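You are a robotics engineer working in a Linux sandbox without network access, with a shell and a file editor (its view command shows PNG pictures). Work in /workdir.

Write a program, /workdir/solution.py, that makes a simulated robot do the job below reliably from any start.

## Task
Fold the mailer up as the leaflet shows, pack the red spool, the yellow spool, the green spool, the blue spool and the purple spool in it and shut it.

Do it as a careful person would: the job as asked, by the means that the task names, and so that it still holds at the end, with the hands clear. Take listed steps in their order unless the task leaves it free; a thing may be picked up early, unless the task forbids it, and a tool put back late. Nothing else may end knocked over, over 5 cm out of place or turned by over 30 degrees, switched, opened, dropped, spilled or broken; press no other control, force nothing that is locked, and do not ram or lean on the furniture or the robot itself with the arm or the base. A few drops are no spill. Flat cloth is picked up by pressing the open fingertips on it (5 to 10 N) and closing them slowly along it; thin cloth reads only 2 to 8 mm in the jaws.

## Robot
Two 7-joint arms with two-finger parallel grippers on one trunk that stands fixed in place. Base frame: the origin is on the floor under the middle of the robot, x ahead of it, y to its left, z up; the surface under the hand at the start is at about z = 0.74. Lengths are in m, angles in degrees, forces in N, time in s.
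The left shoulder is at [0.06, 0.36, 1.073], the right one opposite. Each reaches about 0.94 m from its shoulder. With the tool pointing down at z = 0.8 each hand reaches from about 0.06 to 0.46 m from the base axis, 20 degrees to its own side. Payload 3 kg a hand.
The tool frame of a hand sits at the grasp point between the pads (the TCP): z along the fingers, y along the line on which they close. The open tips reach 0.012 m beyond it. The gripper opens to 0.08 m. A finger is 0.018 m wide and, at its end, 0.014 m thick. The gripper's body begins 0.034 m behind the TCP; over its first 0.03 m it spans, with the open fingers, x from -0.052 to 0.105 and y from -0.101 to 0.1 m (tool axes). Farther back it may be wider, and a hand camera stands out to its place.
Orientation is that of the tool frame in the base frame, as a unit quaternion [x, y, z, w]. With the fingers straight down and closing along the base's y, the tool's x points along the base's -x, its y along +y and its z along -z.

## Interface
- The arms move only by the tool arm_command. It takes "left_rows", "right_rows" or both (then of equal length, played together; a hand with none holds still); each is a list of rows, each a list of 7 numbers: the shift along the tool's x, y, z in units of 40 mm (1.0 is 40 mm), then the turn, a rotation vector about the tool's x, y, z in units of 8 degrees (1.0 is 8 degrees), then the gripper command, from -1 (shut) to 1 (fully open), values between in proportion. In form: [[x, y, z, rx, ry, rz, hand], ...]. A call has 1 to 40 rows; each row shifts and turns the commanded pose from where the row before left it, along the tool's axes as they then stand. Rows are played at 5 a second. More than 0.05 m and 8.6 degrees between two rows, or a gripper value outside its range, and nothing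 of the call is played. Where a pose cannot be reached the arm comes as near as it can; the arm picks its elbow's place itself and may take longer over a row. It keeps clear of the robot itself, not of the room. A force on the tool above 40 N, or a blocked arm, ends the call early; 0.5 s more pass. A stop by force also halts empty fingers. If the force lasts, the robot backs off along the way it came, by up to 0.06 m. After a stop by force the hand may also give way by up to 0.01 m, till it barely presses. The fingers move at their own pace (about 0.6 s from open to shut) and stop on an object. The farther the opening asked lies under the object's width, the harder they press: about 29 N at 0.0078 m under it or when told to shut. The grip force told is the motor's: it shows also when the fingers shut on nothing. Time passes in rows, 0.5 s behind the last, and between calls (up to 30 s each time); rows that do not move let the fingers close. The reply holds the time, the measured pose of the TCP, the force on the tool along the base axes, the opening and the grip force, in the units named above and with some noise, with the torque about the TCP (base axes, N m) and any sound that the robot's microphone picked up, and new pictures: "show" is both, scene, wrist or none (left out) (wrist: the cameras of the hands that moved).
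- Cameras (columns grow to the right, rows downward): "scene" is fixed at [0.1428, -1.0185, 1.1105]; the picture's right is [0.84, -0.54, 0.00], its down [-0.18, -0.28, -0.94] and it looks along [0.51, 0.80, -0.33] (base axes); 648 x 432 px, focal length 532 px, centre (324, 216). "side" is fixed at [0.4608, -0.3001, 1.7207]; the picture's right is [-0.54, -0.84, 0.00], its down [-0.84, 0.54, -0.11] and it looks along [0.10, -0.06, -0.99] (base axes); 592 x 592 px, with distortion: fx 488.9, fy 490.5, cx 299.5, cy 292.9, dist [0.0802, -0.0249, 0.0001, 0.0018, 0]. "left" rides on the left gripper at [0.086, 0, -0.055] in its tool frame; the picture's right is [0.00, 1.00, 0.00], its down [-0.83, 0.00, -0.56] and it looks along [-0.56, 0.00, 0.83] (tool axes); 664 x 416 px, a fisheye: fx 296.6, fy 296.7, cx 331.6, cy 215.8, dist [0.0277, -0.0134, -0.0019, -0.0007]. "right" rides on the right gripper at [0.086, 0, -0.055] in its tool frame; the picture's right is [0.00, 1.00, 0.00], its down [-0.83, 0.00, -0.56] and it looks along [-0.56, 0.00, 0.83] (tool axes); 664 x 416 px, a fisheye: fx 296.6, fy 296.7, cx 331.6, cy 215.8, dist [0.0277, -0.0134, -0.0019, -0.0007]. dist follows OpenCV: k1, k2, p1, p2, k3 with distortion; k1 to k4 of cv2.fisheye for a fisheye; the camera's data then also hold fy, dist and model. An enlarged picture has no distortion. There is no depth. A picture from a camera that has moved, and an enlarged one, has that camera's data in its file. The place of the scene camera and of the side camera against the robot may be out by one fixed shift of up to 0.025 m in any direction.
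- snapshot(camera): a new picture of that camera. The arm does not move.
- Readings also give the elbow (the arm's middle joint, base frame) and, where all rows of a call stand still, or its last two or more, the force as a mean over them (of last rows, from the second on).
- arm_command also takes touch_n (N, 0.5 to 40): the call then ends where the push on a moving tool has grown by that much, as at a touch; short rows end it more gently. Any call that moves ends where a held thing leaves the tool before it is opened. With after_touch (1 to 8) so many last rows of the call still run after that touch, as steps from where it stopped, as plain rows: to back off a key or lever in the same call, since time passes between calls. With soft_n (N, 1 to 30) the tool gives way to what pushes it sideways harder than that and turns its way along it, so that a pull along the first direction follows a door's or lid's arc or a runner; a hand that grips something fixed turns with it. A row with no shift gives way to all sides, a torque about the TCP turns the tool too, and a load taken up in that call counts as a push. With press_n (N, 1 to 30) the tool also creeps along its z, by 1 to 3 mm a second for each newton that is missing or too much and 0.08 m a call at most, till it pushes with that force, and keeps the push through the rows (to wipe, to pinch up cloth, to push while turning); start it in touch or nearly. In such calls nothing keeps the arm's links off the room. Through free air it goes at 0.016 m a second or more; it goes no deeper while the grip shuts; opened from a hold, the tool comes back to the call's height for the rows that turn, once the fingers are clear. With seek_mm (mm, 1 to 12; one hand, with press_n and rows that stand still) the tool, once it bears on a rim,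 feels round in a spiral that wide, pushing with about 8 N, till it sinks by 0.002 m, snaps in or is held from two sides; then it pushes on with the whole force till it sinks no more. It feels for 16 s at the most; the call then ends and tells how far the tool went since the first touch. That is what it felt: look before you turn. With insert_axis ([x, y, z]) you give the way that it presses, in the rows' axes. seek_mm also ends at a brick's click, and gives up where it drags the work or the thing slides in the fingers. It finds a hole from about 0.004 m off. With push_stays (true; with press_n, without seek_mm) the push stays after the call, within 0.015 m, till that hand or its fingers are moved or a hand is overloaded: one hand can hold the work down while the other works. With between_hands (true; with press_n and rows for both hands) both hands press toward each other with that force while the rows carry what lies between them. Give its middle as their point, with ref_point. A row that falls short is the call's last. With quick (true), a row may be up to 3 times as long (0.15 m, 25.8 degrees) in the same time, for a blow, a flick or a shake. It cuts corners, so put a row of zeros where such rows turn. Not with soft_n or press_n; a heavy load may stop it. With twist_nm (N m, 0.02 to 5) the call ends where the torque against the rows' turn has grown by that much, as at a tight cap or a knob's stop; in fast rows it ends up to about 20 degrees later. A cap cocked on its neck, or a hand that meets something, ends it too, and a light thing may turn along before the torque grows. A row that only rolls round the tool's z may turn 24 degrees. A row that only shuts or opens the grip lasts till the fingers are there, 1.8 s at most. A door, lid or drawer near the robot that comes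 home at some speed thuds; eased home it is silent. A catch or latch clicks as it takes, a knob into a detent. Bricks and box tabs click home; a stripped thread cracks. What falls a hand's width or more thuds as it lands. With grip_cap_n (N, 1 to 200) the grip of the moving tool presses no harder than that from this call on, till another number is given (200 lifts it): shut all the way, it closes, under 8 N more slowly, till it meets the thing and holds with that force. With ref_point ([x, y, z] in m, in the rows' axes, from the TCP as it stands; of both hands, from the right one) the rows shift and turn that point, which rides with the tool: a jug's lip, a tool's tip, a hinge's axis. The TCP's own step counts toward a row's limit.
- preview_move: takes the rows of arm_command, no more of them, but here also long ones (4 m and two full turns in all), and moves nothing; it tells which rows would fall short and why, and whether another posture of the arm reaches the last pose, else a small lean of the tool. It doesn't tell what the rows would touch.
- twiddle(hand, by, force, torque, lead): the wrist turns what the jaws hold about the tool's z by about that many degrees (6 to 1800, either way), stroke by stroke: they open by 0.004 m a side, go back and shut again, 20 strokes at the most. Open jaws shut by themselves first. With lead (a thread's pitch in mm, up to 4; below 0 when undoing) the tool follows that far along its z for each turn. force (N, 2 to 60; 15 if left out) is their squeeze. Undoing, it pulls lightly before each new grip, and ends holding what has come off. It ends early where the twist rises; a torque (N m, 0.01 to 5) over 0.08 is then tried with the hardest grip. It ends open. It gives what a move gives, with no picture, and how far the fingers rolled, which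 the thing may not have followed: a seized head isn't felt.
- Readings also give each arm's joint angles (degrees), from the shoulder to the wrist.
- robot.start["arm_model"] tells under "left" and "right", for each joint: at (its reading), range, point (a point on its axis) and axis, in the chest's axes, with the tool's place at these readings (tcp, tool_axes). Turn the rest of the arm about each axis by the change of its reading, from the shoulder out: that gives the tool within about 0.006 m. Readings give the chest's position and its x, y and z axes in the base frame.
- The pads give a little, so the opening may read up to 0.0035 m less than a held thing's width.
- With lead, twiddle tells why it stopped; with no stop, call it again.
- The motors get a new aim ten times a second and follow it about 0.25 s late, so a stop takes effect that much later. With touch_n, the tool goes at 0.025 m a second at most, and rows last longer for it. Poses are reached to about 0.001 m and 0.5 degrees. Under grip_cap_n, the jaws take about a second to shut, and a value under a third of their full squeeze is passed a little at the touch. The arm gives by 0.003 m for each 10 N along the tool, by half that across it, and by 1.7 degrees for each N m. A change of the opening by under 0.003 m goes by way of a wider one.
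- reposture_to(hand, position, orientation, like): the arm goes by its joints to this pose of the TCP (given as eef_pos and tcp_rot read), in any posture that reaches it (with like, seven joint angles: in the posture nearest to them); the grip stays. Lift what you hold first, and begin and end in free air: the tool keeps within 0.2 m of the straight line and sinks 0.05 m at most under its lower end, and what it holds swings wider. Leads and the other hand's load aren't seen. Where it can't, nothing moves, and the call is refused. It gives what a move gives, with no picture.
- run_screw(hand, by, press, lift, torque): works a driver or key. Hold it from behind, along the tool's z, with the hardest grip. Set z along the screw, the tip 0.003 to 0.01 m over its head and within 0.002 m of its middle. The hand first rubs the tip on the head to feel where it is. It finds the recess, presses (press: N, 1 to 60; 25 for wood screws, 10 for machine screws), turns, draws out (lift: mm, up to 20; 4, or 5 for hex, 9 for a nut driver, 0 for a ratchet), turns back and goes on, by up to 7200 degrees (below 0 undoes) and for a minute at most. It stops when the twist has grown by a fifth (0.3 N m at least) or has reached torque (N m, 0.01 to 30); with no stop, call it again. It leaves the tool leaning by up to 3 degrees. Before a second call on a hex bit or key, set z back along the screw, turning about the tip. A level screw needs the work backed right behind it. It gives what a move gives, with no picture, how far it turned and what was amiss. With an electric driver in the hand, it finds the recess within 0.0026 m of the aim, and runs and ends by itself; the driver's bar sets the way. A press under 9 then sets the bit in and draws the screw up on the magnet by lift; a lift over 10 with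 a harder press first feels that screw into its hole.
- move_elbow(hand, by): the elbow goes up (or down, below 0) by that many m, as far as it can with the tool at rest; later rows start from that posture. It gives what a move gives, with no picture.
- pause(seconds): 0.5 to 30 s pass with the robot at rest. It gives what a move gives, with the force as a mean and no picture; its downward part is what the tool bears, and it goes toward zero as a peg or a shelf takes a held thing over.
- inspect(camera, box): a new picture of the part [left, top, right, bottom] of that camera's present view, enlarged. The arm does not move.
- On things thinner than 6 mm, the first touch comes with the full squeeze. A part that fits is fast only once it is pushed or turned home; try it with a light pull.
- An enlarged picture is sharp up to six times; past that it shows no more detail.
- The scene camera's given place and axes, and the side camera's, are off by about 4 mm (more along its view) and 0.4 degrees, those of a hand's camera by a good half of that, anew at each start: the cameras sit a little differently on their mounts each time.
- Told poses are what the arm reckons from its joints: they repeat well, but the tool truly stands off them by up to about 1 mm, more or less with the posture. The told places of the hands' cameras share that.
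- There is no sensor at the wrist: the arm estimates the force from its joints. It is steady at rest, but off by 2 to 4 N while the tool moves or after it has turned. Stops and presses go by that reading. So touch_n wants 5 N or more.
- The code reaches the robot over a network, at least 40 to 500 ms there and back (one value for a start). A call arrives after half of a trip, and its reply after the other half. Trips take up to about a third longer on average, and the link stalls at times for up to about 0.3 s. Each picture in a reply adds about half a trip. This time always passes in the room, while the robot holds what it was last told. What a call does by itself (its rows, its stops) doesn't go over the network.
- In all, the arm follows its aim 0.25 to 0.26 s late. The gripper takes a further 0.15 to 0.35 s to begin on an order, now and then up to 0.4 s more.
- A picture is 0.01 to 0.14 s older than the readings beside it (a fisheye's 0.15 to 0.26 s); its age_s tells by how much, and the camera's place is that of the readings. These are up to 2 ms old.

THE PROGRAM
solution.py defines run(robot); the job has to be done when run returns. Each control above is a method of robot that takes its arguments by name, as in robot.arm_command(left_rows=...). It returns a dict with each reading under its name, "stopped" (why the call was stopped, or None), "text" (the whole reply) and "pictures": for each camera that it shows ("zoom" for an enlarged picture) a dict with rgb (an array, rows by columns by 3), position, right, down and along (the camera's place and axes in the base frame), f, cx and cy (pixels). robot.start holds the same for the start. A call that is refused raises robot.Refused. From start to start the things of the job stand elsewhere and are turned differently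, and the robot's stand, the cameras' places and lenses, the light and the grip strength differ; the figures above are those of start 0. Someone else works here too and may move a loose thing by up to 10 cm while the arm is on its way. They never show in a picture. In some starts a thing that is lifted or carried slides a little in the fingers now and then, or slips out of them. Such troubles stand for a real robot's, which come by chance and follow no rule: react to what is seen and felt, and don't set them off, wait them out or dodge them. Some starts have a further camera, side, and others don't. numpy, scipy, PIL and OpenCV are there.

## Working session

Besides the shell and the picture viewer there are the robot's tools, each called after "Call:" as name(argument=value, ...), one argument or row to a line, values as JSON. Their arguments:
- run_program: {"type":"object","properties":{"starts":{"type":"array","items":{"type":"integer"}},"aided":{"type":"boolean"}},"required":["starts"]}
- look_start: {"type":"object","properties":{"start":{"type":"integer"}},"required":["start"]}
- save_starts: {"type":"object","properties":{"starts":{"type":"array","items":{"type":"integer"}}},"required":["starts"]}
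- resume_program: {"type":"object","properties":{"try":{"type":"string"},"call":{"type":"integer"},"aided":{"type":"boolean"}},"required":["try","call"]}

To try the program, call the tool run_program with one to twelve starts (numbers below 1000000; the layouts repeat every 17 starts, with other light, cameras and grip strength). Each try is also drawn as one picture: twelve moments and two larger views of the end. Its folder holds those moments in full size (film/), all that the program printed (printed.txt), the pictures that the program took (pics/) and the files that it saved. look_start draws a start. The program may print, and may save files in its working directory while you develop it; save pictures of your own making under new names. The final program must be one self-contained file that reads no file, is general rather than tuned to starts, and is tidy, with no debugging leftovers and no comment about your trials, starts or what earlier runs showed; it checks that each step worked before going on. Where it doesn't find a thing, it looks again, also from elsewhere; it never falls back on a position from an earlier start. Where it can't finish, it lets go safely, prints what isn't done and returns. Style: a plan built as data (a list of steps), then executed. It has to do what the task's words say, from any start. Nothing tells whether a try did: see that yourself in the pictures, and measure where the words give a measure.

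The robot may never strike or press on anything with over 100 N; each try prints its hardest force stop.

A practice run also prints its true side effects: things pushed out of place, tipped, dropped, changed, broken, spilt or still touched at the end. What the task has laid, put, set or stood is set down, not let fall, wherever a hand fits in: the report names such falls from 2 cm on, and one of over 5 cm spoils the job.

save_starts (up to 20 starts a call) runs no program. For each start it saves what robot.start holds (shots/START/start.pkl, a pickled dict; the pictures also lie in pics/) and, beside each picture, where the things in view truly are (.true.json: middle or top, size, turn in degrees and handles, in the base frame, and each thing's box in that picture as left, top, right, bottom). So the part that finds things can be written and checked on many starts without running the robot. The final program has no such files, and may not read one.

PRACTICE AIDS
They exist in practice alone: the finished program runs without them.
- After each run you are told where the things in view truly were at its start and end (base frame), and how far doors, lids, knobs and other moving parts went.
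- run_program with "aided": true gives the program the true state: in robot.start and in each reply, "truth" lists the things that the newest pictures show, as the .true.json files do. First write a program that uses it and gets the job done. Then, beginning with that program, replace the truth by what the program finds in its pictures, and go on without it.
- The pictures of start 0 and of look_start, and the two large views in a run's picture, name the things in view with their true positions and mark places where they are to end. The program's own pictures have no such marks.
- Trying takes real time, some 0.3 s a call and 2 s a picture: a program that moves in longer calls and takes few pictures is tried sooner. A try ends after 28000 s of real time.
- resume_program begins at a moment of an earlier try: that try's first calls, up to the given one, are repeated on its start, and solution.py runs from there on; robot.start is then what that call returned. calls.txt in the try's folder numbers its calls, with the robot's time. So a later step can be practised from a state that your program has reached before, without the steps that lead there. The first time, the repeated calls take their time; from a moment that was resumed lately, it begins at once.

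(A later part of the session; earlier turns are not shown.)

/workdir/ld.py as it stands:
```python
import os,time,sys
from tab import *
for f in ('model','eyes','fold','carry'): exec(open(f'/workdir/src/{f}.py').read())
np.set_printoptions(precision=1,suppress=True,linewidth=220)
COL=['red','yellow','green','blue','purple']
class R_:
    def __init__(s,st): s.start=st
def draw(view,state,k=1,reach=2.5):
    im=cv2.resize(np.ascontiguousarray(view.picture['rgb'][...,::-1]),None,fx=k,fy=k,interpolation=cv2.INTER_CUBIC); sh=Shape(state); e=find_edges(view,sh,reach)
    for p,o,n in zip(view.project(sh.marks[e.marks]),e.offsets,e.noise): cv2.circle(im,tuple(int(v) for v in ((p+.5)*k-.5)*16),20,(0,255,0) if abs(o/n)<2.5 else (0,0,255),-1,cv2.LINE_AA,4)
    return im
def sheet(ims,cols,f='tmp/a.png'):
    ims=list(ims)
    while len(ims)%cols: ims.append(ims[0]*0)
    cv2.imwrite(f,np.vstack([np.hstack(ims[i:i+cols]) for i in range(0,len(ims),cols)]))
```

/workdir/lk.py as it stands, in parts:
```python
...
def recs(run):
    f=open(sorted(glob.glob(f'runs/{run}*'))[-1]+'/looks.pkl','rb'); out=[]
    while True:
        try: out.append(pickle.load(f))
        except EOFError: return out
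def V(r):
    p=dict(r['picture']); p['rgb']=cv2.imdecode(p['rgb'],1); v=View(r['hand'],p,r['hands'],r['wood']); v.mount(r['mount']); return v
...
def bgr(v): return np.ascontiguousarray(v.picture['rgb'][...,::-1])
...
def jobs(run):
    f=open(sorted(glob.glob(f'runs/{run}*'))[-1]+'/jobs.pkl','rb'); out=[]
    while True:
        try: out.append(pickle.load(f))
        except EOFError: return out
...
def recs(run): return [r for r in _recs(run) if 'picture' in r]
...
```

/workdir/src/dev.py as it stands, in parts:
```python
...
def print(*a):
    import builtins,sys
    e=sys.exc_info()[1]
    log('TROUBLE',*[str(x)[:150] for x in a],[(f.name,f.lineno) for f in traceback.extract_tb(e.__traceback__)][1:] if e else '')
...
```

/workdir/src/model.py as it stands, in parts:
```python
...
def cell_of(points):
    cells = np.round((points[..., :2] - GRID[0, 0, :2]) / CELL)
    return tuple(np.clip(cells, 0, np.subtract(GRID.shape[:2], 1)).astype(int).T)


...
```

Call:
run_program(
  starts=[201,203,204,205,206,207,209,214],
)

```text
start 201: the program ran to its end; ended at 554 s after 284 calls; force stops 1, the hardest at 40 N; side effects: none; picture: runs/068_start201/film.png
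truly, at the start (base frame, m): mailer middle [0.518, -0.468, 0.741], turned -58.0 degrees; red spool middle [0.35, -0.667, 0.751], turned 98.0 degrees; mailer inside top [0.519, -0.467, 0.743], turned -58.0 degrees; yellow spool middle [0.599, -0.631, 0.751], turned -66.0 degrees; green spool middle [0.665, -0.657, 0.751], turned -23.0 degrees; blue spool middle [0.525, -0.258, 0.751], turned 160.0 degrees; purple spool middle [0.599, -0.19, 0.751], turned 155.0 degrees; mailer front wall middle [0.442, -0.515, 0.741], turned to -0.0 degrees (shut 90.0, open 0.0); mailer wall top middle [0.42, -0.529, 0.741], turned to -0.0 degrees (shut 90.0, open 0.0); mailer inner wall middle [0.399, -0.543, 0.741], turned to 0.0 degrees (shut 90.0, open 0.0); mailer left front ear middle [0.379, -0.42, 0.741], turned to -0.0 degrees (shut 90.0, open 0.0); mailer right front ear middle [0.501, -0.613, 0.741], turned to -0.0 degrees (shut 90.0, open 0.0); mailer left side middle [0.457, -0.371, 0.741], turned to 0.0 degrees (shut 90.0, open 0.0); mailer right side middle [0.578, -0.564, 0.741], turned to 0.0 degrees (shut 90.0, open 0.0); mailer back wall middle [0.593, -0.42, 0.741], turned to -0.0 degrees (shut 90.0, open 0.0); mailer left back ear middle [0.532, -0.324, 0.741], turned to 0.0 degrees (shut 90.0, open 0.0)
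truly, at the end (base frame, m): mailer middle [0.481, -0.233, 0.741], turned -99.0 degrees; red spool middle [0.481, -0.185, 0.754], turned 89.0 degrees; mailer inside top [0.483, -0.233, 0.743], turned -99.0 degrees; yellow spool middle [0.474, -0.232, 0.754], turned -106.0 degrees; green spool middle [0.467, -0.283, 0.754], turned -20.0 degrees; blue spool middle [0.516, -0.267, 0.754], turned -117.0 degrees; purple spool middle [0.526, -0.208, 0.754], turned -170.0 degrees; mailer right back ear middle [0.533, -0.309, 0.764], turned to 89.4 degrees (shut 90.0, open 0.0); mailer right side middle [0.467, -0.324, 0.764], turned to 89.2 degrees (shut 90.0, open 0.0); mailer right lid wing middle [0.472, -0.316, 0.77], turned to 102.6 degrees (shut 90.0, open 0.0); leaflet middle [0.909, -0.411, 0.873], turned -95.0 degrees; mailer back wall middle [0.548, -0.244, 0.764], turned to 87.3 degrees (shut 90.0, open 0.0); mailer lid middle [0.488, -0.234, 0.786], turned to 93.1 degrees (shut 90.0, open 0.0); folded blue t-shirt middle [0.736, -0.034, 0.77], turned -89.0 degrees; folded yellow t-shirt middle [0.741, -0.028, 0.75], turned -91.0 degrees
truly, parts that move: mailer front wall turns from 90 (shut) to 0 (open) degrees: -0 at the start, -0 to 90.6 on the way, 89.3 at the end; mailer wall top turns from 90 (shut) to 0 (open) degrees: -0 at the start, -0 to 86.8 on the way, 85.8 at the end; mailer inner wall turns from 90 (shut) to 0 (open) degrees: 0 at the start, -1.4 to 108.6 on the way, 93.3 at the end; mailer left front ear turns from 90 (shut) to 0 (open) degrees: -0 at the start, -10.7 to 135.2 on the way, 89.6 at the end; mailer right front ear turns from 90 (shut) to 0 (open) degrees: -0 at the start, -9.3 to 132.5 on the way, 89.6 at the end; mailer left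 side turns from 90 (shut) to 0 (open) degrees: 0 at the start, -0.1 to 139.5 on the way, 89.2 at the end; mailer right side turns from 90 (shut) to 0 (open) degrees: 0 at the start, -0.2 to 138.9 on the way, 89.2 at the end; mailer back wall turns from 90 (shut) to 0 (open) degrees: -0 at the start, -0.2 to 90.6 on the way, 87.3 at the end

start 203: the program ran to its end; ended at 584 s after 275 calls; force stops 0; side effects: none; picture: runs/068_start203/film.png
truly, at the start (base frame, m): mailer middle [0.546, -0.307, 0.742], turned 69.0 degrees; red spool middle [0.652, -0.541, 0.751], turned 47.0 degrees; mailer inside top [0.545, -0.306, 0.743], turned 69.0 degrees; yellow spool middle [0.749, -0.528, 0.751], turned 97.0 degrees; green spool middle [0.534, -0.51, 0.751], turned 39.0 degrees; blue spool middle [0.59, -0.087, 0.751], turned -104.0 degrees; purple spool middle [0.785, -0.151, 0.751], turned -111.0 degrees; mailer left back ear middle [0.423, -0.382, 0.742], turned to 0.0 degrees (shut 90.0, open 0.0); mailer left side middle [0.505, -0.413, 0.742], turned to -0.0 degrees (shut 90.0, open 0.0); mailer left lid wing middle [0.345, -0.341, 0.741], turned to 0.0 degrees (shut 90.0, open 0.0); mailer left front ear middle [0.591, -0.446, 0.742], turned to -0.0 degrees (shut 90.0, open 0.0); mailer back wall middle [0.463, -0.275, 0.742], turned to -0.0 degrees (shut 90.0, open 0.0); mailer right back ear middle [0.504, -0.169, 0.742], turned to 0.0 degrees (shut 90.0, open 0.0); mailer lid middle [0.384, -0.245, 0.741], turned to 0.0 degrees (shut 90.0, open 0.0); mailer right side middle [0.587, -0.2, 0.742], turned to -0.0 degrees (shut 90.0, open 0.0); folded blue t-shirt middle [0.786, 0.066, 0.77], turned -89.0 degrees
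truly, at the end (base frame, m): mailer middle [0.483, -0.18, 0.741], turned -92.0 degrees; red spool middle [0.477, -0.13, 0.754], turned 46.0 degrees; mailer inside top [0.484, -0.18, 0.743], turned -92.0 degrees; yellow spool middle [0.475, -0.182, 0.754], turned 95.0 degrees; green spool middle [0.474, -0.23, 0.754], turned 37.0 degrees; blue spool middle [0.517, -0.212, 0.754], turned -46.0 degrees; purple spool middle [0.521, -0.149, 0.754], turned -22.0 degrees; folded blue t-shirt middle [0.786, 0.066, 0.77], turned -89.0 degrees; mailer right side middle [0.48, -0.272, 0.764], turned to 89.2 degrees (shut 90.0, open 0.0); folded yellow t-shirt middle [0.791, 0.072, 0.75], turned -91.0 degrees; mailer left side middle [0.486, -0.088, 0.764], turned to 89.2 degrees (shut 90.0, open 0.0); mailer right lid wing middle [0.484, -0.264, 0.769], turned to 102.6 degrees (shut 90.0, open 0.0); mailer left lid wing middle [0.49, -0.097, 0.769], turned to 102.6 degrees (shut 90.0, open 0.0); mailer right back ear middle [0.544, -0.249, 0.764], turned to 89.4 degrees (shut 90.0, open 0.0); dobby lag middle [0.285, -0.82, 0.747], turned -180.0 degrees; mailer left back ear middle [0.549, -0.116, 0.764], turned to 89.4 degrees (shut 90.0, open 0.0)
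truly, parts that move: mailer left back ear turns from 90 (shut) to 0 (open) degrees: 0 at the start, -9.3 to 158.4 on the way, 89.4 at the end; mailer left side turns from 90 (shut) to 0 (open) degrees: -0 at the start, -0.1 to 138.9 on the way, 89.2 at the end; mailer left lid wing turns from 90 (shut) to 0 (open) degrees: 0 at the start, -0.4 to 172 on the way, 102.6 at the end; mailer left front ear turns from 90 (shut) to 0 (open) degrees: -0 at the start, -9.3 to 119.4 on the way, 89.6 at the end; mailer back wall turns from 90 (shut) to 0 (open) degrees: -0 at the start, -0.3 to 90.6 on the way, 87.3 at the end; mailer right back ear turns from 90 (shut) to 0 (open) degrees: 0 at the start, -9 to 159.7 on the way, 89.4 at the end; mailer lid turns from 90 (shut) to 0 (open) degrees: 0 at the start, -1.1 to 93.3 on the way, 93.3 at the end; mailer right side turns from 90 (shut) to 0 (open) degrees: -0 at the start, -0.1 to 138.8 on the way, 89.2 at the end

start 204: the program ran to its end; ended at 642 s after 277 calls; force stops 2, the hardest at 40 N; side effects: none; picture: runs/068_start204/film.png
truly, at the start (base frame, m): mailer middle [0.587, -0.308, 0.742], turned 90.0 degrees; red spool middle [0.438, -0.545, 0.751], turned -1.0 degrees; mailer inside top [0.585, -0.308, 0.743], turned 90.0 degrees; yellow spool middle [0.402, -0.618, 0.751], turned 131.0 degrees; green spool middle [0.74, -0.508, 0.751], turned 144.0 degrees; blue spool middle [0.769, -0.17, 0.751], turned -123.0 degrees; purple spool middle [0.532, -0.1, 0.751], turned 152.0 degrees; mailer right side middle [0.586, -0.194, 0.742], turned to -0.0 degrees (shut 90.0, open 0.0); mailer right back ear middle [0.498, -0.195, 0.742], turned to 0.0 degrees (shut 90.0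, open 0.0); mailer right front ear middle [0.678, -0.194, 0.742], turned to -0.0 degrees (shut 90.0, open 0.0); folded blue t-shirt middle [0.786, 0.066, 0.77], turned -89.0 degrees; folded yellow t-shirt middle [0.791, 0.072, 0.75], turned -91.0 degrees; mailer right lid wing middle [0.41, -0.205, 0.741], turned to 0.0 degrees (shut 90.0, open 0.0); mailer left lid wing middle [0.411, -0.413, 0.741], turned to 0.0 degrees (shut 90.0, open 0.0); mailer lid flap middle [0.334, -0.31, 0.741], turned to -0.0 degrees (shut 90.0, open 0.0); mailer left back ear middle [0.499, -0.423, 0.742], turned to 0.0 degrees (shut 90.0, open 0.0)
truly, at the end (base frame, m): mailer middle [0.479, -0.178, 0.741], turned -91.0 degrees; red spool middle [0.471, -0.125, 0.754], turned -2.0 degrees; mailer inside top [0.481, -0.178, 0.743], turned -91.0 degrees; yellow spool middle [0.472, -0.177, 0.754], turned 129.0 degrees; green spool middle [0.472, -0.227, 0.754], turned 143.0 degrees; blue spool middle [0.516, -0.21, 0.754], turned -79.0 degrees; purple spool middle [0.519, -0.146, 0.754], turned -119.0 degrees; folded blue t-shirt middle [0.783, 0.079, 0.77], turned -100.0 degrees; folded yellow t-shirt middle [0.789, 0.08, 0.75], turned -98.0 degrees; mailer left side middle [0.481, -0.086, 0.764], turned to 89.2 degrees (shut 90.0, open 0.0); mailer right side middle [0.477, -0.27, 0.764], turned to 89.2 degrees (shut 90.0, open 0.0); mailer right lid wing middle [0.482, -0.261, 0.769], turned to 102.6 degrees (shut 90.0, open 0.0); mailer left lid wing middle [0.485, -0.095, 0.769], turned to 102.6 degrees (shut 90.0, open 0.0); dobby lag middle [0.285, -0.82, 0.747], turned -180.0 degrees; mailer right back ear middle [0.541, -0.245, 0.764], turned to 89.4 degrees (shut 90.0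, open 0.0); mailer left back ear middle [0.544, -0.113, 0.764], turned to 89.4 degrees (shut 90.0, open 0.0)
truly, parts that move: mailer right side turns from 90 (shut) to 0 (open) degrees: -0 at the start, -0.1 to 139 on the way, 89.2 at the end; mailer right back ear turns from 90 (shut) to 0 (open) degrees: 0 at the start, -9.6 to 160.7 on the way, 89.4 at the end; mailer right front ear turns from 90 (shut) to 0 (open) degrees: -0 at the start, -9.6 to 130.5 on the way, 89.6 at the end; mailer right lid wing turns from 90 (shut) to 0 (open) degrees: 0 at the start, -2.8 to 172 on the way, 102.6 at the end; mailer left lid wing turns from 90 (shut) to 0 (open) degrees: 0 at the start, -0.2 to 172 on the way, 102.6 at the end; mailer lid flap turns from 90 (shut) to 0 (open) degrees: -0 at the start, -0.1 to 109.4 on the way, 86.3 at the end; mailer left back ear turns from 90 (shut) to 0 (open) degrees: 0 at the start, -11.3 to 160.4 on the way, 89.4 at the end; mailer lid turns from 90 (shut) to 0 (open) degrees: 0 at the start, -1.2 to 93.3 on the way, 93.3 at the end

start 205: the program ran to its end; ended at 516 s after 267 calls; force stops 1, the hardest at 40 N; side effects: none; picture: runs/068_start205/film.png
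truly, at the start (base frame, m): mailer middle [0.451, -0.36, 0.741], turned -119.0 degrees; red spool middle [0.606, -0.561, 0.753], turned 113.0 degrees; mailer inside top [0.453, -0.361, 0.743], turned -119.0 degrees; yellow spool middle [0.468, -0.573, 0.751], turned 100.0 degrees; green spool middle [0.375, -0.566, 0.751], turned -72.0 degrees; blue spool middle [0.711, -0.266, 0.751], turned 133.0 degrees; purple spool middle [0.515, -0.151, 0.751], turned 114.0 degrees; mailer right side middle [0.395, -0.46, 0.741], turned to 0.0 degrees (shut 90.0, open 0.0); mailer right front ear middle [0.315, -0.415, 0.741], turned to -0.0 degrees (shut 90.0, open 0.0); mailer front wall middle [0.373, -0.317, 0.741], turned to -0.0 degrees (shut 90.0, open 0.0); mailer right back ear middle [0.472, -0.503, 0.741], turned to 0.0 degrees (shut 90.0, open 0.0); mailer wall top middle [0.351, -0.304, 0.741], turned to 0.0 degrees (shut 90.0, open 0.0); mailer inner wall middle [0.329, -0.291, 0.741], turned to 0.0 degrees (shut 90.0, open 0.0); mailer back wall middle [0.529, -0.404, 0.741], turned to -0.0 degrees (shut 90.0, open 0.0); mailer left side middle [0.507, -0.261, 0.741], turned to -0.0 degrees (shut 90.0, open 0.0); mailer right lid wing middle [0.553, -0.537, 0.741], turned to 0.0 degrees (shut 90.0, open 0.0)
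truly, at the end (base frame, m): mailer middle [0.476, -0.18, 0.741], turned -91.0 degrees; red spool middle [0.468, -0.131, 0.754], turned 111.0 degrees; mailer inside top [0.478, -0.18, 0.743], turned -91.0 degrees; yellow spool middle [0.466, -0.179, 0.754], turned 99.0 degrees; blue spool middle [0.513, -0.214, 0.754], turned 57.0 degrees; purple spool middle [0.514, -0.149, 0.754], turned -126.0 degrees; folded blue t-shirt middle [0.686, 0.066, 0.77], turned -89.0 degrees; folded yellow t-shirt middle [0.691, 0.072, 0.75], turned -91.0 degrees; leaflet middle [0.881, -0.368, 0.873], turned -92.0 degrees; mailer right side middle [0.474, -0.272, 0.764], turned to 89.3 degrees (shut 90.0, open 0.0); mailer left side middle [0.478, -0.088, 0.764], turned to 89.3 degrees (shut 90.0, open 0.0); mailer right lid wing middle [0.479, -0.263, 0.769], turned to 102.6 degrees (shut 90.0, open 0.0); mailer left lid wing middle [0.482, -0.097, 0.769], turned to 102.6 degrees (shut 90.0, open 0.0); mailer right back ear middle [0.538, -0.247, 0.764], turned to 89.4 degrees (shut 90.0, open 0.0); mailer left back ear middle [0.541, -0.115, 0.764], turned to 89.4 degrees (shut 90.0, open 0.0)
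truly, parts that move: mailer right side turns from 90 (shut) to 0 (open) degrees: 0 at the start, -0.2 to 138.7 on the way, 89.3 at the end; mailer right front ear turns from 90 (shut) to 0 (open) degrees: -0 at the start, -8.8 to 130.2 on the way, 89.6 at the end; mailer front wall turns from 90 (shut) to 0 (open) degrees: -0 at the start, -0 to 91 on the way, 89.4 at the end; mailer right back ear turns from 90 (shut) to 0 (open) degrees: 0 at the start, -8.8 to 159.8 on the way, 89.4 at the end; mailer wall top turns from 90 (shut) to 0 (open) degrees: 0 at the start, 0 to 97.6 on the way, 85.2 at the end; mailer inner wall turns from 90 (shut) to 0 (open) degrees: 0 at the start, 0 to 108 on the way, 93.9 at the end; mailer back wall turns from 90 (shut) to 0 (open) degrees: -0 at the start, -0.3 to 90.6 on the way, 87.3 at the end; mailer left side turns from 90 (shut) to 0 (open) degrees: -0 at the start, -0.2 to 138.1 on the way, 89.3 at the end

start 206: the program ran to its end; ended at 650 s after 313 calls; force stops 1, the hardest at 40 N; side effects: none; picture: runs/068_start206/film.png
truly, at the start (base frame, m): mailer middle [0.544, -0.447, 0.741], turned -123.0 degrees; red spool middle [0.377, -0.587, 0.751], turned -136.0 degrees; mailer inside top [0.546, -0.448, 0.743], turned -123.0 degrees; yellow spool middle [0.449, -0.624, 0.751], turned 61.0 degrees; green spool middle [0.522, -0.638, 0.751], turned -19.0 degrees; blue spool middle [0.675, -0.292, 0.751], turned 77.0 degrees; purple spool middle [0.587, -0.195, 0.751], turned 102.0 degrees; mailer right front ear middle [0.405, -0.492, 0.741], turned to -0.0 degrees (shut 90.0, open 0.0); mailer wall top middle [0.448, -0.384, 0.741], turned to -0.0 degrees (shut 90.0,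 open 0.0); mailer inner wall middle [0.427, -0.37, 0.741], turned to 0.0 degrees (shut 90.0, open 0.0); mailer front wall middle [0.47, -0.398, 0.741], turned to -0.0 degrees (shut 90.0, open 0.0); mailer right side middle [0.482, -0.543, 0.741], turned to 0.0 degrees (shut 90.0, open 0.0); mailer right back ear middle [0.556, -0.591, 0.741], turned to 0.0 degrees (shut 90.0, open 0.0); mailer left front ear middle [0.53, -0.301, 0.741], turned to -0.0 degrees (shut 90.0, open 0.0); mailer back wall middle [0.619, -0.496, 0.741], turned to -0.0 degrees (shut 90.0, open 0.0); mailer left side middle [0.607, -0.351, 0.741], turned to 0.0 degrees (shut 90.0, open 0.0)
truly, at the end (base frame, m): mailer middle [0.484, -0.198, 0.741], turned -98.0 degrees; red spool middle [0.484, -0.146, 0.754], turned -143.0 degrees; mailer inside top [0.486, -0.198, 0.743], turned -98.0 degrees; yellow spool middle [0.478, -0.197, 0.754], turned 45.0 degrees; green spool middle [0.47, -0.249, 0.754], turned 3.0 degrees; blue spool middle [0.519, -0.232, 0.754], turned 144.0 degrees; purple spool middle [0.526, -0.173, 0.754], turned 138.0 degrees; folded blue t-shirt middle [0.736, 0.016, 0.77], turned -89.0 degrees; mailer right back ear middle [0.538, -0.273, 0.764], turned to 89.4 degrees (shut 90.0, open 0.0); mailer right side middle [0.472, -0.289, 0.764], turned to 89.3 degrees (shut 90.0, open 0.0); mailer right lid wing middle [0.477, -0.281, 0.769], turned to 102.6 degrees (shut 90.0, open 0.0); folded yellow t-shirt middle [0.741, 0.022, 0.75], turned -91.0 degrees; leaflet middle [0.966, -0.454, 0.873], turned -91.0 degrees; mailer left side middle [0.497, -0.107, 0.764], turned to 89.3 degrees (shut 90.0, open 0.0); mailer left lid wing middle [0.501, -0.116, 0.769], turned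 to 102.6 degrees (shut 90.0, open 0.0)
truly, parts that move: mailer right front ear turns from 90 (shut) to 0 (open) degrees: -0 at the start, -8.1 to 132.8 on the way, 89.6 at the end; mailer wall top turns from 90 (shut) to 0 (open) degrees: -0 at the start, -0.1 to 86.1 on the way, 85.3 at the end; mailer inner wall turns from 90 (shut) to 0 (open) degrees: 0 at the start, -0.3 to 108.9 on the way, 93.7 at the end; mailer front wall turns from 90 (shut) to 0 (open) degrees: -0 at the start, -0 to 90.9 on the way, 89.4 at the end; mailer right side turns from 90 (shut) to 0 (open) degrees: 0 at the start, -0.2 to 138.3 on the way, 89.3 at the end; mailer right back ear turns from 90 (shut) to 0 (open) degrees: 0 at the start, -8.1 to 157.7 on the way, 89.4 at the end; mailer left front ear turns from 90 (shut) to 0 (open) degrees: -0 at the start, -8.2 to 132.6 on the way, 89.6 at the end; mailer back wall turns from 90 (shut) to 0 (open) degrees: -0 at the start, -0.3 to 90.6 on the way, 87.3 at the end

start 207: the program ran to its end; ended at 560 s after 268 calls; force stops 2, the hardest at 40 N; side effects: none; picture: runs/068_start207/film.png
truly, at the start (base frame, m): mailer middle [0.465, -0.346, 0.741], turned -106.0 degrees; red spool middle [0.54, -0.533, 0.751], turned -97.0 degrees; mailer inside top [0.467, -0.346, 0.743], turned -106.0 degrees; yellow spool middle [0.314, -0.585, 0.751], turned -159.0 degrees; green spool middle [0.464, -0.546, 0.751], turned -172.0 degrees; blue spool middle [0.618, -0.138, 0.751], turned 69.0 degrees; purple spool middle [0.477, -0.128, 0.751], turned -146.0 degrees; mailer right side middle [0.433, -0.456, 0.741], turned to 0.0 degrees (shut 90.0, open 0.0); mailer right back ear middle [0.519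, -0.48, 0.741], turned to 0.0 degrees (shut 90.0, open 0.0); mailer right front ear middle [0.345, -0.43, 0.741], turned to -0.0 degrees (shut 90.0, open 0.0); mailer back wall middle [0.551, -0.371, 0.741], turned to -0.0 degrees (shut 90.0, open 0.0); mailer right lid wing middle [0.605, -0.494, 0.741], turned to 0.0 degrees (shut 90.0, open 0.0); mailer front wall middle [0.379, -0.321, 0.741], turned to -0.0 degrees (shut 90.0, open 0.0); mailer left front ear middle [0.409, -0.211, 0.741], turned to -0.0 degrees (shut 90.0, open 0.0); mailer wall top middle [0.355, -0.314, 0.741], turned to -0.0 degrees (shut 90.0, open 0.0); mailer lid middle [0.632, -0.394, 0.741], turned to -0.0 degrees (shut 90.0, open 0.0)
truly, at the end (base frame, m): mailer middle [0.435, -0.148, 0.741], turned -85.0 degrees; mailer inside top [0.437, -0.148, 0.743], turned -85.0 degrees; yellow spool middle [0.427, -0.146, 0.754], turned -155.0 degrees; green spool middle [0.431, -0.197, 0.754], turned -167.0 degrees; blue spool middle [0.473, -0.178, 0.754], turned 134.0 degrees; purple spool middle [0.47, -0.114, 0.754], turned -51.0 degrees; folded blue t-shirt middle [0.686, 0.116, 0.77], turned -89.0 degrees; folded yellow t-shirt middle [0.691, 0.122, 0.75], turned -91.0 degrees; mailer left side middle [0.428, -0.056, 0.764], turned to 89.2 degrees (shut 90.0, open 0.0); mailer left lid wing middle [0.433, -0.064, 0.769], turned to 102.6 degrees (shut 90.0, open 0.0); mailer left back ear middle [0.493, -0.077, 0.764], turned to 89.4 degrees (shut 90.0, open 0.0); mailer left front ear middle [0.367, -0.09, 0.764], turned to 89.6 degrees (shut 90.0, open 0.0)
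truly, parts that move: mailer right side turns from 90 (shut) to 0 (open) degrees: 0 at the start, -0.2 to 138.9 on the way, 89.2 at the end; mailer right back ear turns from 90 (shut) to 0 (open) degrees: 0 at the start, -9.4 to 160.6 on the way, 89.4 at the end; mailer right front ear turns from 90 (shut) to 0 (open) degrees: -0 at the start, -9.4 to 131.3 on the way, 89.6 at the end; mailer back wall turns from 90 (shut) to 0 (open) degrees: -0 at the start, -0.3 to 90.6 on the way, 87.3 at the end; mailer right lid wing turns from 90 (shut) to 0 (open) degrees: 0 at the start, -1.5 to 172 on the way, 102.6 at the end; mailer front wall turns from 90 (shut) to 0 (open) degrees: -0 at the start, -0 to 90.9 on the way, 89.3 at the end; mailer left front ear turns from 90 (shut) to 0 (open) degrees: -0 at the start, -8.4 to 133.7 on the way, 89.6 at the end; mailer wall top turns from 90 (shut) to 0 (open) degrees: -0 at the start, -0 to 87.6 on the way, 86.6 at the end

start 209: the program ran to its end; ended at 598 s after 287 calls; force stops 0; side effects: none; picture: runs/068_start209/film.png
truly, at the start (base frame, m): mailer middle [0.584, -0.377, 0.741], turned -55.0 degrees; red spool middle [0.468, -0.554, 0.751], turned -71.0 degrees; mailer inside top [0.586, -0.376, 0.743], turned -55.0 degrees; yellow spool middle [0.396, -0.531, 0.751], turned -176.0 degrees; green spool middle [0.587, -0.588, 0.751], turned 91.0 degrees; blue spool middle [0.612, -0.154, 0.751], turned -72.0 degrees; purple spool middle [0.476, -0.188, 0.751], turned -4.0 degrees; mailer inner wall middle [0.469, -0.458, 0.741], turned to 0.0 degrees (shut 90.0, open 0.0); mailer wall top middle [0.49, -0.443, 0.741], turned to -0.0 degrees (shut 90.0, open 0.0); mailer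 front wall middle [0.511, -0.428, 0.741], turned to -0.0 degrees (shut 90.0, open 0.0); mailer right front ear middle [0.575, -0.523, 0.741], turned to -0.0 degrees (shut 90.0, open 0.0); mailer left front ear middle [0.444, -0.337, 0.741], turned to -0.0 degrees (shut 90.0, open 0.0); mailer right side middle [0.65, -0.471, 0.741], turned to 0.0 degrees (shut 90.0, open 0.0); mailer left side middle [0.519, -0.284, 0.741], turned to 0.0 degrees (shut 90.0, open 0.0); mailer left back ear middle [0.591, -0.233, 0.741], turned to 0.0 degrees (shut 90.0, open 0.0); mailer back wall middle [0.657, -0.326, 0.741], turned to -0.0 degrees (shut 90.0, open 0.0)
truly, at the end (base frame, m): mailer middle [0.482, -0.178, 0.741], turned -93.0 degrees; mailer inside top [0.483, -0.178, 0.743], turned -93.0 degrees; green spool middle [0.472, -0.227, 0.754], turned 87.0 degrees; blue spool middle [0.516, -0.211, 0.754], turned -46.0 degrees; purple spool middle [0.522, -0.148, 0.754], turned 82.0 degrees; folded blue t-shirt middle [0.736, 0.066, 0.77], turned -89.0 degrees; folded yellow t-shirt middle [0.741, 0.072, 0.75], turned -91.0 degrees; mailer left side middle [0.487, -0.086, 0.764], turned to 89.5 degrees (shut 90.0, open 0.0); mailer right side middle [0.476, -0.269, 0.764], turned to 89.5 degrees (shut 90.0, open 0.0); mailer left lid wing middle [0.491, -0.095, 0.768], turned to 102.6 degrees (shut 90.0, open 0.0); mailer right lid wing middle [0.481, -0.261, 0.768], turned to 102.7 degrees (shut 90.0, open 0.0); mailer right back ear middle [0.541, -0.248, 0.764], turned to 89.5 degrees (shut 90.0, open 0.0); leaflet middle [0.941, -0.387, 0.873], turned -96.0 degrees; mailer left back ear middle [0.549, -0.115, 0.764], turned to 89.5 degrees (shut 90.0, open 0.0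); mailer left front ear middle [0.422, -0.111, 0.764], turned to 89.6 degrees (shut 90.0, open 0.0)
truly, parts that move: mailer inner wall turns from 90 (shut) to 0 (open) degrees: 0 at the start, -0.4 to 109.1 on the way, 92.5 at the end; mailer wall top turns from 90 (shut) to 0 (open) degrees: -0 at the start, -0 to 87.7 on the way, 86.5 at the end; mailer front wall turns from 90 (shut) to 0 (open) degrees: -0 at the start, -0 to 90.7 on the way, 89.3 at the end; mailer right front ear turns from 90 (shut) to 0 (open) degrees: -0 at the start, -6.6 to 131.1 on the way, 89.6 at the end; mailer left front ear turns from 90 (shut) to 0 (open) degrees: -0 at the start, -10 to 128.6 on the way, 89.6 at the end; mailer right side turns from 90 (shut) to 0 (open) degrees: 0 at the start, -0.1 to 137.6 on the way, 89.5 at the end; mailer left side turns from 90 (shut) to 0 (open) degrees: 0 at the start, -0.1 to 139.2 on the way, 89.5 at the end; mailer left back ear turns from 90 (shut) to 0 (open) degrees: 0 at the start, -10 to 159.5 on the way, 89.5 at the end

start 214: the program ran to its end; ended at 571 s after 284 calls; force stops 1, the hardest at 40 N; side effects: none; picture: runs/068_start214/film.png
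truly, at the start (base frame, m): mailer middle [0.647, -0.359, 0.741], turned -117.0 degrees; red spool middle [0.789, -0.521, 0.754], turned -167.0 degrees; mailer inside top [0.648, -0.36, 0.743], turned -117.0 degrees; yellow spool middle [0.515, -0.538, 0.751], turned 1.0 degrees; green spool middle [0.712, -0.536, 0.753], turned -20.0 degrees; blue spool middle [0.776, -0.133, 0.751], turned -125.0 degrees; purple spool middle [0.632, -0.046, 0.751], turned 144.0 degrees; mailer right front ear middle [0.513, -0.419, 0.741], turned to -0.0 degrees (shut 90.0, open 0.0); mailer right side middle [0.595, -0.461, 0.741], turned to 0.0 degrees (shut 90.0, open 0.0); mailer left front ear middle [0.617, -0.216, 0.741], turned to -0.0 degrees (shut 90.0, open 0.0); mailer inner wall middle [0.522, -0.295, 0.741], turned to -0.0 degrees (shut 90.0, open 0.0); mailer wall top middle [0.544, -0.307, 0.741], turned to -0.0 degrees (shut 90.0, open 0.0); mailer front wall middle [0.567, -0.318, 0.741], turned to -0.0 degrees (shut 90.0, open 0.0); mailer right back ear middle [0.674, -0.501, 0.741], turned to 0.0 degrees (shut 90.0, open 0.0); mailer left side middle [0.699, -0.257, 0.741], turned to 0.0 degrees (shut 90.0, open 0.0); dobby lag middle [0.335, -0.77, 0.747], turned -180.0 degrees
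truly, at the end (base frame, m): mailer middle [0.479, -0.177, 0.741], turned -91.0 degrees; red spool middle [0.472, -0.126, 0.754], turned -168.0 degrees; mailer inside top [0.481, -0.177, 0.743], turned -91.0 degrees; yellow spool middle [0.474, -0.176, 0.754], turned -31.0 degrees; green spool middle [0.472, -0.226, 0.754], turned -20.0 degrees; blue spool middle [0.515, -0.208, 0.754], turned -65.0 degrees; purple spool middle [0.515, -0.145, 0.754], turned -127.0 degrees; dobby lag middle [0.335, -0.77, 0.747], turned -180.0 degrees; dobby lag middle [0.335, -0.83, 0.747], turned -180.0 degrees; mailer left side middle [0.481, -0.086, 0.764], turned to 89.2 degrees (shut 90.0, open 0.0); mailer right side middle [0.477, -0.269, 0.764], turned to 89.2 degrees (shut 90.0, open 0.0); folded blue t-shirt middle [0.836, 0.116, 0.77], turned -89.0 degrees; mailer left lid wing middle [0.485, -0.094, 0.77], turned to 102.6 degrees (shut 90.0, open 0.0); mailer right lid wing middle [0.482, -0.261, 0.77], turned to 102.6 degrees (shut 90.0, open 0.0); mailer right back ear middle [0.541, -0.245, 0.764], turned to 89.5 degrees (shut 90.0, open 0.0); dobby lag middle [0.335, -0.89, 0.747], turned -180.0 degrees
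truly, parts that move: mailer right front ear turns from 90 (shut) to 0 (open) degrees: -0 at the start, -10.3 to 130.5 on the way, 89.6 at the end; mailer right side turns from 90 (shut) to 0 (open) degrees: 0 at the start, -0.2 to 139.4 on the way, 89.2 at the end; mailer left front ear turns from 90 (shut) to 0 (open) degrees: -0 at the start, -9.7 to 130.5 on the way, 89.6 at the end; mailer inner wall turns from 90 (shut) to 0 (open) degrees: -0 at the start, -0.4 to 108.6 on the way, 94.8 at the end; mailer wall top turns from 90 (shut) to 0 (open) degrees: -0 at the start, -0 to 85.1 on the way, 84.2 at the end; mailer front wall turns from 90 (shut) to 0 (open) degrees: -0 at the start, -0 to 91 on the way, 89.4 at the end; mailer right back ear turns from 90 (shut) to 0 (open) degrees: 0 at the start, -10.3 to 159.9 on the way, 89.5 at the end; mailer left side turns from 90 (shut) to 0 (open) degrees: 0 at the start, -0.2 to 139.1 on the way, 89.2 at the end
```

```bash
cd /workdir; ./tr 068 2 10; ./lg 068_start204 | sed -n '1,/calibrate/p' | cut -c1-170 | head -90; ls runs/068_start204/film | head -20
```

```text
== 068_start201
== 068_start203
== 068_start204
== 068_start205
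== 068_start206
== 068_start207
== 068_start209
 .137 273s | [-9 -63 49] F[-9 -7 26] o0.0 g18 j-14 | [66 110 5] F[2 0 18] o0.0 g18 j-69
 .138 274s | [-9 -64 65] F[0 1 1] o0.0 g18 j-13 | [66 110 5] F[2 -2 20] o0.0 g18 j-69
TROUBLE Couldn't seat the tabs: the tabs haven't clicked home [('seat_front', 807), ('require', 1228)]
== 068_start214
## find the things 0 0
 mounts [3.8 2 0.1 -0.2 0.3 -0.5] [0.8 -1.4 0.8 -0.3 0.4 0.1] err 
## bring the blank between the hands 6 7
 .7 16s | [228 -16 289] F[-5 -0 1] o80.0 g0 j-8 | [-313 -2 215] F[3 -1 1] o69.8 g0 j9
 .8 18s | [208 55 75] F[-4 1 1] o64.0 g0 j-10 | [-313 -2 215] F[1 -1 -0] o69.8 g0 j9
 spools l purple[529 -96]
 .10 23s | [211 55 6] F[-3 1 2] o36.7 g45 j-12 | [-313 -2 215] F[2 -2 -1] o69.8 g0 j9
 .11 25s | [377 150 38] F[-4 1 1] o36.7 g45 j-12 | [-313 -2 215] F[1 -1 -0] o69.8 g0 j9
 .12 27s | [377 150 6] F[-3 0 2] o36.7 g45 j-14 | [-313 -2 215] F[3 -2 1] o69.8 g0 j9
 .13 30s | [377 150 75] F[-3 0 1] o44.9 g0 j-9 | [-313 -2 215] F[3 -2 -1] o69.8 g0 j9
 .14 31s | [377 150 90] F[-2 0 2] o69.8 g0 j-7 | [-313 -2 215] F[2 -1 0] o69.8 g0 j9
 spools l purple[433 69]
 .16 35s | [589 81 216] F[-4 2 3] o69.8 g0 j1 | [-313 -2 215] F[2 -1 1] o69.8 g0 j9
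 .17 38s | [588 81 216] F[-5 1 1] o69.8 g0 j1 | [141 -180 75] F[3 0 0] o64.0 g0 j14
 spools r blue[766 -172]
 .19 43s | [588 81 216] F[-5 0 1] o69.8 g0 j1 | [134 -182 7] F[3 -1 0] o36.3 g45 j14
 .20 46s | [588 81 216] F[-4 1 3] o69.8 g0 j1 | [383 -42 39] F[1 -2 1] o36.3 g45 j14
 .21 48s | [588 81 216] F[-3 -0 3] o69.8 g0 j1 | [383 -42 7] F[2 -2 -0] o36.3 g45 j14
 .22 51s | [588 81 215] F[-4 1 2] o69.8 g0 j1 | [383 -42 75] F[2 -0 -0] o45.2 g0 j12
 .23 52s | [588 81 216] F[-4 1 1] o69.8 g0 j1 | [383 -43 91] F[3 -0 -0] o70.6 g0 j12
 spools r blue[624 76]
 .25 57s | [153 -1 89] F[-6 2 2] o69.8 g0 j-13 | [-154 -1 89] F[3 -2 2] o70.6 g0 j10
 look27 lr 0.84 586,-308,-180 
 .28 60s | [153 -0 4] F[-7 1 2] o69.8 g0 j-14 | [-153 0 5] F[4 0 0] o70.6 g0 j16
 .29 62s | [152 -1 -0] F[-5 2 5] o69.4 g0 j-14 | [-152 0 0] F[4 -0 6] o70.6 g0 j16
 .30 71s | [242 63 -0] F[1 1 3] o69.8 g1 j-10 | [-20 -62 1] F[-3 -4 1] o70.6 g0 j7
 .31 75s | [221 128 -0] F[4 3 4] o69.8 g0 j-4 | [38 -98 1] F[-1 -8 -0] o70.6 g1 j1
 .32 77s | [154 -0 89] F[-2 2 -1] o69.8 g0 j-3 | [-153 -0 89] F[-1 -4 -0] o70.6 g0 j-0
 look34 lr 0.97 569,-178,-128 
 .35 82s | [-0 -183 90] F[-3 5 3] o75.7 g0 j-17 | [1 287 90] F[-0 -2 -0] o76.4 g0 j-6
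 look37 lr 0.97 570,-178,-129 
 .38 85s | [-0 -180 4] F[-4 7 3] o75.7 g0 j-18 | [-0 288 4] F[0 -2 0] o76.4 g0 j26
 .39 87s | [0 -181 0] F[-0 6 7] o75.7 g0 j-19 | [-1 287 0] F[-2 -3 6] o76.4 g0 j26
 .40 96s | [168 -97 0] F[-0 0 3] o75.7 g0 j-9 | [-170 205 2] F[-2 -1 1] o76.4 g0 j4
 STOP stopped in row 17 (left hand): the force on the tool passed its limit at 40 N (the readings are from after the stop); the commande
 .41 100s | [214 -22 -0] F[-0 3 2] o75.7 g0 j-4 | [-214 130 2] F[0 -4 -0] o76.4 g0 j-4
 .42 103s | [227 53 -0] F[5 1 1] o75.7 g0 j2 | [-227 55 2] F[-5 -3 1] o76.4 g0 j-9
 .43 105s | [-0 -183 90] F[2 2 1] o75.7 g0 j0 | [0 287 89] F[-4 -1 -0] o76.4 g0 j-8
 look45 lr 0.96 495,-185,-39 
 .46 110s | [-153 0 90] F[5 4 4] o69.8 g0 j-10 | [153 -0 91] F[-2 1 -1] o70.6 g0 j0
 look48 lr 0.83 496,-186,-39 
 .49 114s | [-152 -1 4] F[6 3 2] o69.8 g0 j-12 | [152 -0 4] F[-3 -1 0] o70.6 g0 j2
 .50 115s | [-152 1 -0] F[5 3 7] o69.4 g0 j-12 | [153 -0 0] F[-3 1 2] o70.2 g0 j2
 .51 123s | [-105 -110 0] F[-1 -0 2] o69.4 g0 j-4 | [123 71 0] F[2 3 -0] o70.6 g0 j-15
 .52 125s | [-154 -0 90] F[6 -1 2] o69.8 g0 j-3 | [154 -1 90] F[-2 1 -1] o70.6 g0 j-4
 look54 lr 0.95 475,-180,0 
 spot [475 -180 0]
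## calibrate the cameras 54 125
00_0s.png
01_30s.png
02_57s.png
03_96s.png
04_130s.png
05_166s.png
06_221s.png
07_278s.png
08_353s.png
09_443s.png
10_547s.png
11_642s.png
```

View /workdir/runs/068_start204/film.png

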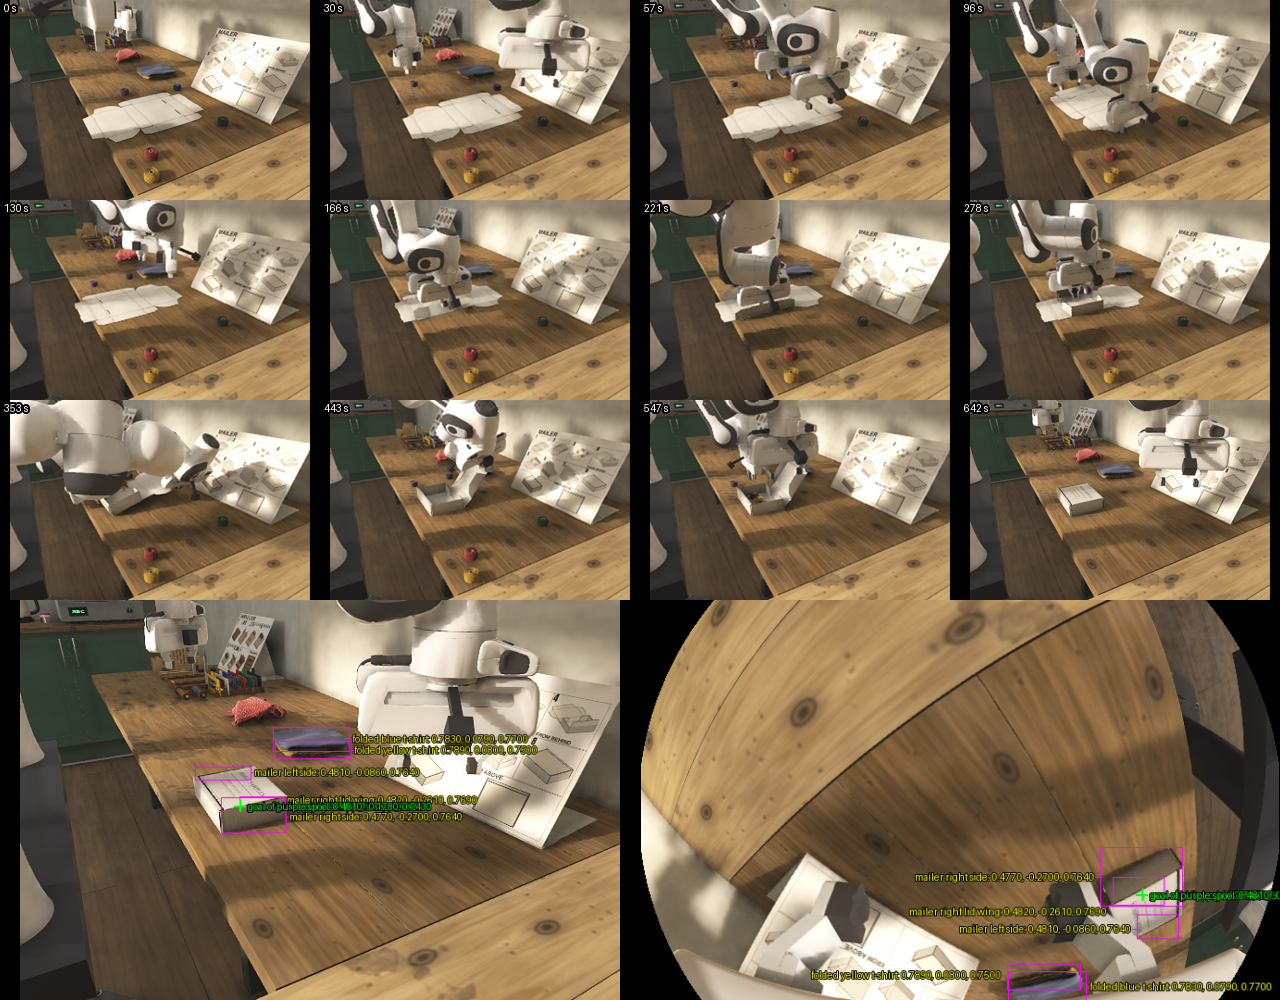

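```bash
cd /workdir && python3 - <<'E'
import cv2,glob,numpy as np
fs=sorted(glob.glob('runs/068_start204/film/*'))
ims=[cv2.imread(f) for f in fs]; print(ims[0].shape)
exec(open('lk.py').read())
R=recs('068_start204')
sel=[r for r in R if r['call'] in (5,15,18,24)]
a=[cv2.resize(bgr(V(r)),(498,312)) for r in sel]; print([(r['call'],r['hand']) for r in sel])
J=jobs('068_start204')[0][2]
m=np.uint8(J['cluttered'])*120
m=cv2.cvtColor(m,cv2.COLOR_GRAY2BGR)
p,q=[tuple(int(v) for v in cell_of(np.array(x,float))[::-1]) for x in ((766,-172),(624,76))]
cv2.line(m,p,q,(0,0,255),1)
m=cv2.resize(m[::-1,::-1],(498,312))
cv2.imwrite('tmp/a.png',np.vstack([np.hstack(a[:2]),np.hstack([a[3],m])]))
E
./lg 068_start209 | sed -n '/## seat/,/## raise/p' | cut -c1-150
```

```text
(400, 640, 3)
[(5, 'left'), (15, 'left'), (18, 'right'), (24, 'right')]
## seat the tabs 124 232
 .125 235s | [-9 -63 7] F[-7 -2 19] o11.4 g0 j-14 | [67 107 5] F[2 -1 18] o0.0 g18 j-69
 .126 240s | [-9 -63 7] F[-7 -2 20] o10.9 g1 j-14 | [67 107 5] F[2 -1 18] o0.0 g18 j-69
 .127 244s | [-9 -63 7] F[-7 -1 19] o10.9 g1 j-14 | [67 107 5] F[2 -0 18] o0.0 g18 j-69
 .128 248s | [-8 -63 7] F[-4 -4 19] o10.7 g1 j-14 | [67 107 5] F[3 -1 18] o0.0 g18 j-69
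 .129 251s | [-8 -63 7] F[-4 -2 19] o10.7 g1 j-14 | [67 107 5] F[2 -1 19] o0.0 g18 j-69
 .130 256s | [-8 -63 7] F[-5 -2 18] o10.7 g1 j-14 | [67 107 5] F[1 -1 19] o0.0 g19 j-69
 .131 259s | [-8 -63 7] F[-6 -3 18] o10.7 g0 j-14 | [67 107 5] F[2 1 19] o0.0 g19 j-69
 .132 263s | [-8 -63 7] F[-5 -3 19] o10.7 g1 j-14 | [67 107 5] F[2 0 18] o0.0 g18 j-69
 .133 267s | [-8 -63 7] F[-5 -1 18] o10.7 g1 j-14 | [67 107 5] F[2 0 18] o0.0 g18 j-69
 .134 269s | [-9 -64 65] F[-1 -1 0] o29.6 g0 j-14 | [67 107 5] F[1 -1 18] o0.0 g18 j-69
 .135 270s | [-9 -64 109] F[2 1 2] o29.6 g0 j-13 | [67 107 5] F[3 0 17] o0.0 g18 j-69
 look136 l 0.79 479,-182,-1 fw93 wt52 iw61 ls85 lfe95 rs93 rfe94
 .137 273s | [-9 -63 49] F[-9 -7 26] o0.0 g18 j-14 | [66 110 5] F[2 0 18] o0.0 g18 j-69
 .138 274s | [-9 -64 65] F[0 1 1] o0.0 g18 j-13 | [66 110 5] F[2 -2 20] o0.0 g18 j-69
TROUBLE Couldn't seat the tabs: the tabs haven't clicked home [('seat_front', 807), ('require', 1228)]
 .139 277s | [-9 -63 144] F[1 1 0] o0.0 g18 j-11 | [66 110 5] F[3 -0 19] o0.0 g18 j-69
 .140 280s | [-9 -63 144] F[0 2 -0] o0.0 g18 j-11 | [83 108 75] F[-0 -1 -2] o0.0 g19 j-61
 .141 283s | [-9 -63 144] F[-0 -0 0] o0.0 g18 j-11 | [436 121 215] F[-0 -2 -0] o69.7 g0 j-46
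 .142 286s | [-461 13 214] F[2 -1 1] o69.9 g0 j-0 | [436 121 215] F[1 0 -1] o69.7 g0 j-46
 .143 290s | [-120 -62 290] F[2 1 2] o80.1 g0 j-2 | [299 -71 289] F[2 -1 1] o79.8 g0 j-38
 .146 293s | [-106 118 290] F[0 -1 -0] o80.1 g0 j-14 | [375 151 290] F[1 -2 -1] o79.8 g0 j-46
 look148 lrlr 0.92 481,-182,-1 fw50 wt51 iw63 rs86 rbe94
 .149 303s | [-149 1 104] F[2 2 -0] o0.0 g18 j-21 | [65 109 108] F[3 1 -1] o0.0 g18 j-59
 look151 lr 0.90 480,-182,-2 fw51 wt49 iw62 rs86 rbe94
 .152 305s | [-6 -74 86] F[0 1 1] o80.1 g0 j-41 | [67 108 8] F[1 -0 0] o0.0 g18 j-69
 .153 307s | [-6 -74 86] F[2 1 2] o80.1 g0 j-41 | [67 109 5] F[4 -6 18] o0.0 g18 j-69
 .154 312s | [-6 -49 47] F[0 -0 1] o38.0 g1 j-44 | [67 111 5] F[4 1 14] o0.0 g18 j-69
 .155 317s | [-5 -62 7] F[3 6 2] o9.1 g23 j-30 | [66 110 4] F[1 -1 16] o0.0 g18 j-69
 .156 321s | [-10 -60 7] F[-0 0 19] o13.0 g6 j-31 | [65 110 4] F[2 -2 15] o0.0 g18 j-69
 TEXT heard: click, click
 .157 325s | [-10 -61 5] F[-1 1 15] o10.9 g0 j-31 | [65 110 4] F[1 -1 16] o0.0 g18 j-69
 .158 328s | [-9 -61 66] F[-1 0 1] o29.9 g0 j-27 | [65 110 4] F[1 -3 17] o0.0 g18 j-69
 .159 331s | [-9 -60 48] F[-6 -4 25] o0.0 g18 j-29 | [65 110 4] F[2 -3 16] o0.0 g18 j-69
 .160 332s | [-10 -62 65] F[-0 0 -1] o0.0 g18 j-27 | [65 110 4] F[2 -3 16] o0.0 g18 j-69
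## raise the back wall and the lid 160 332
```

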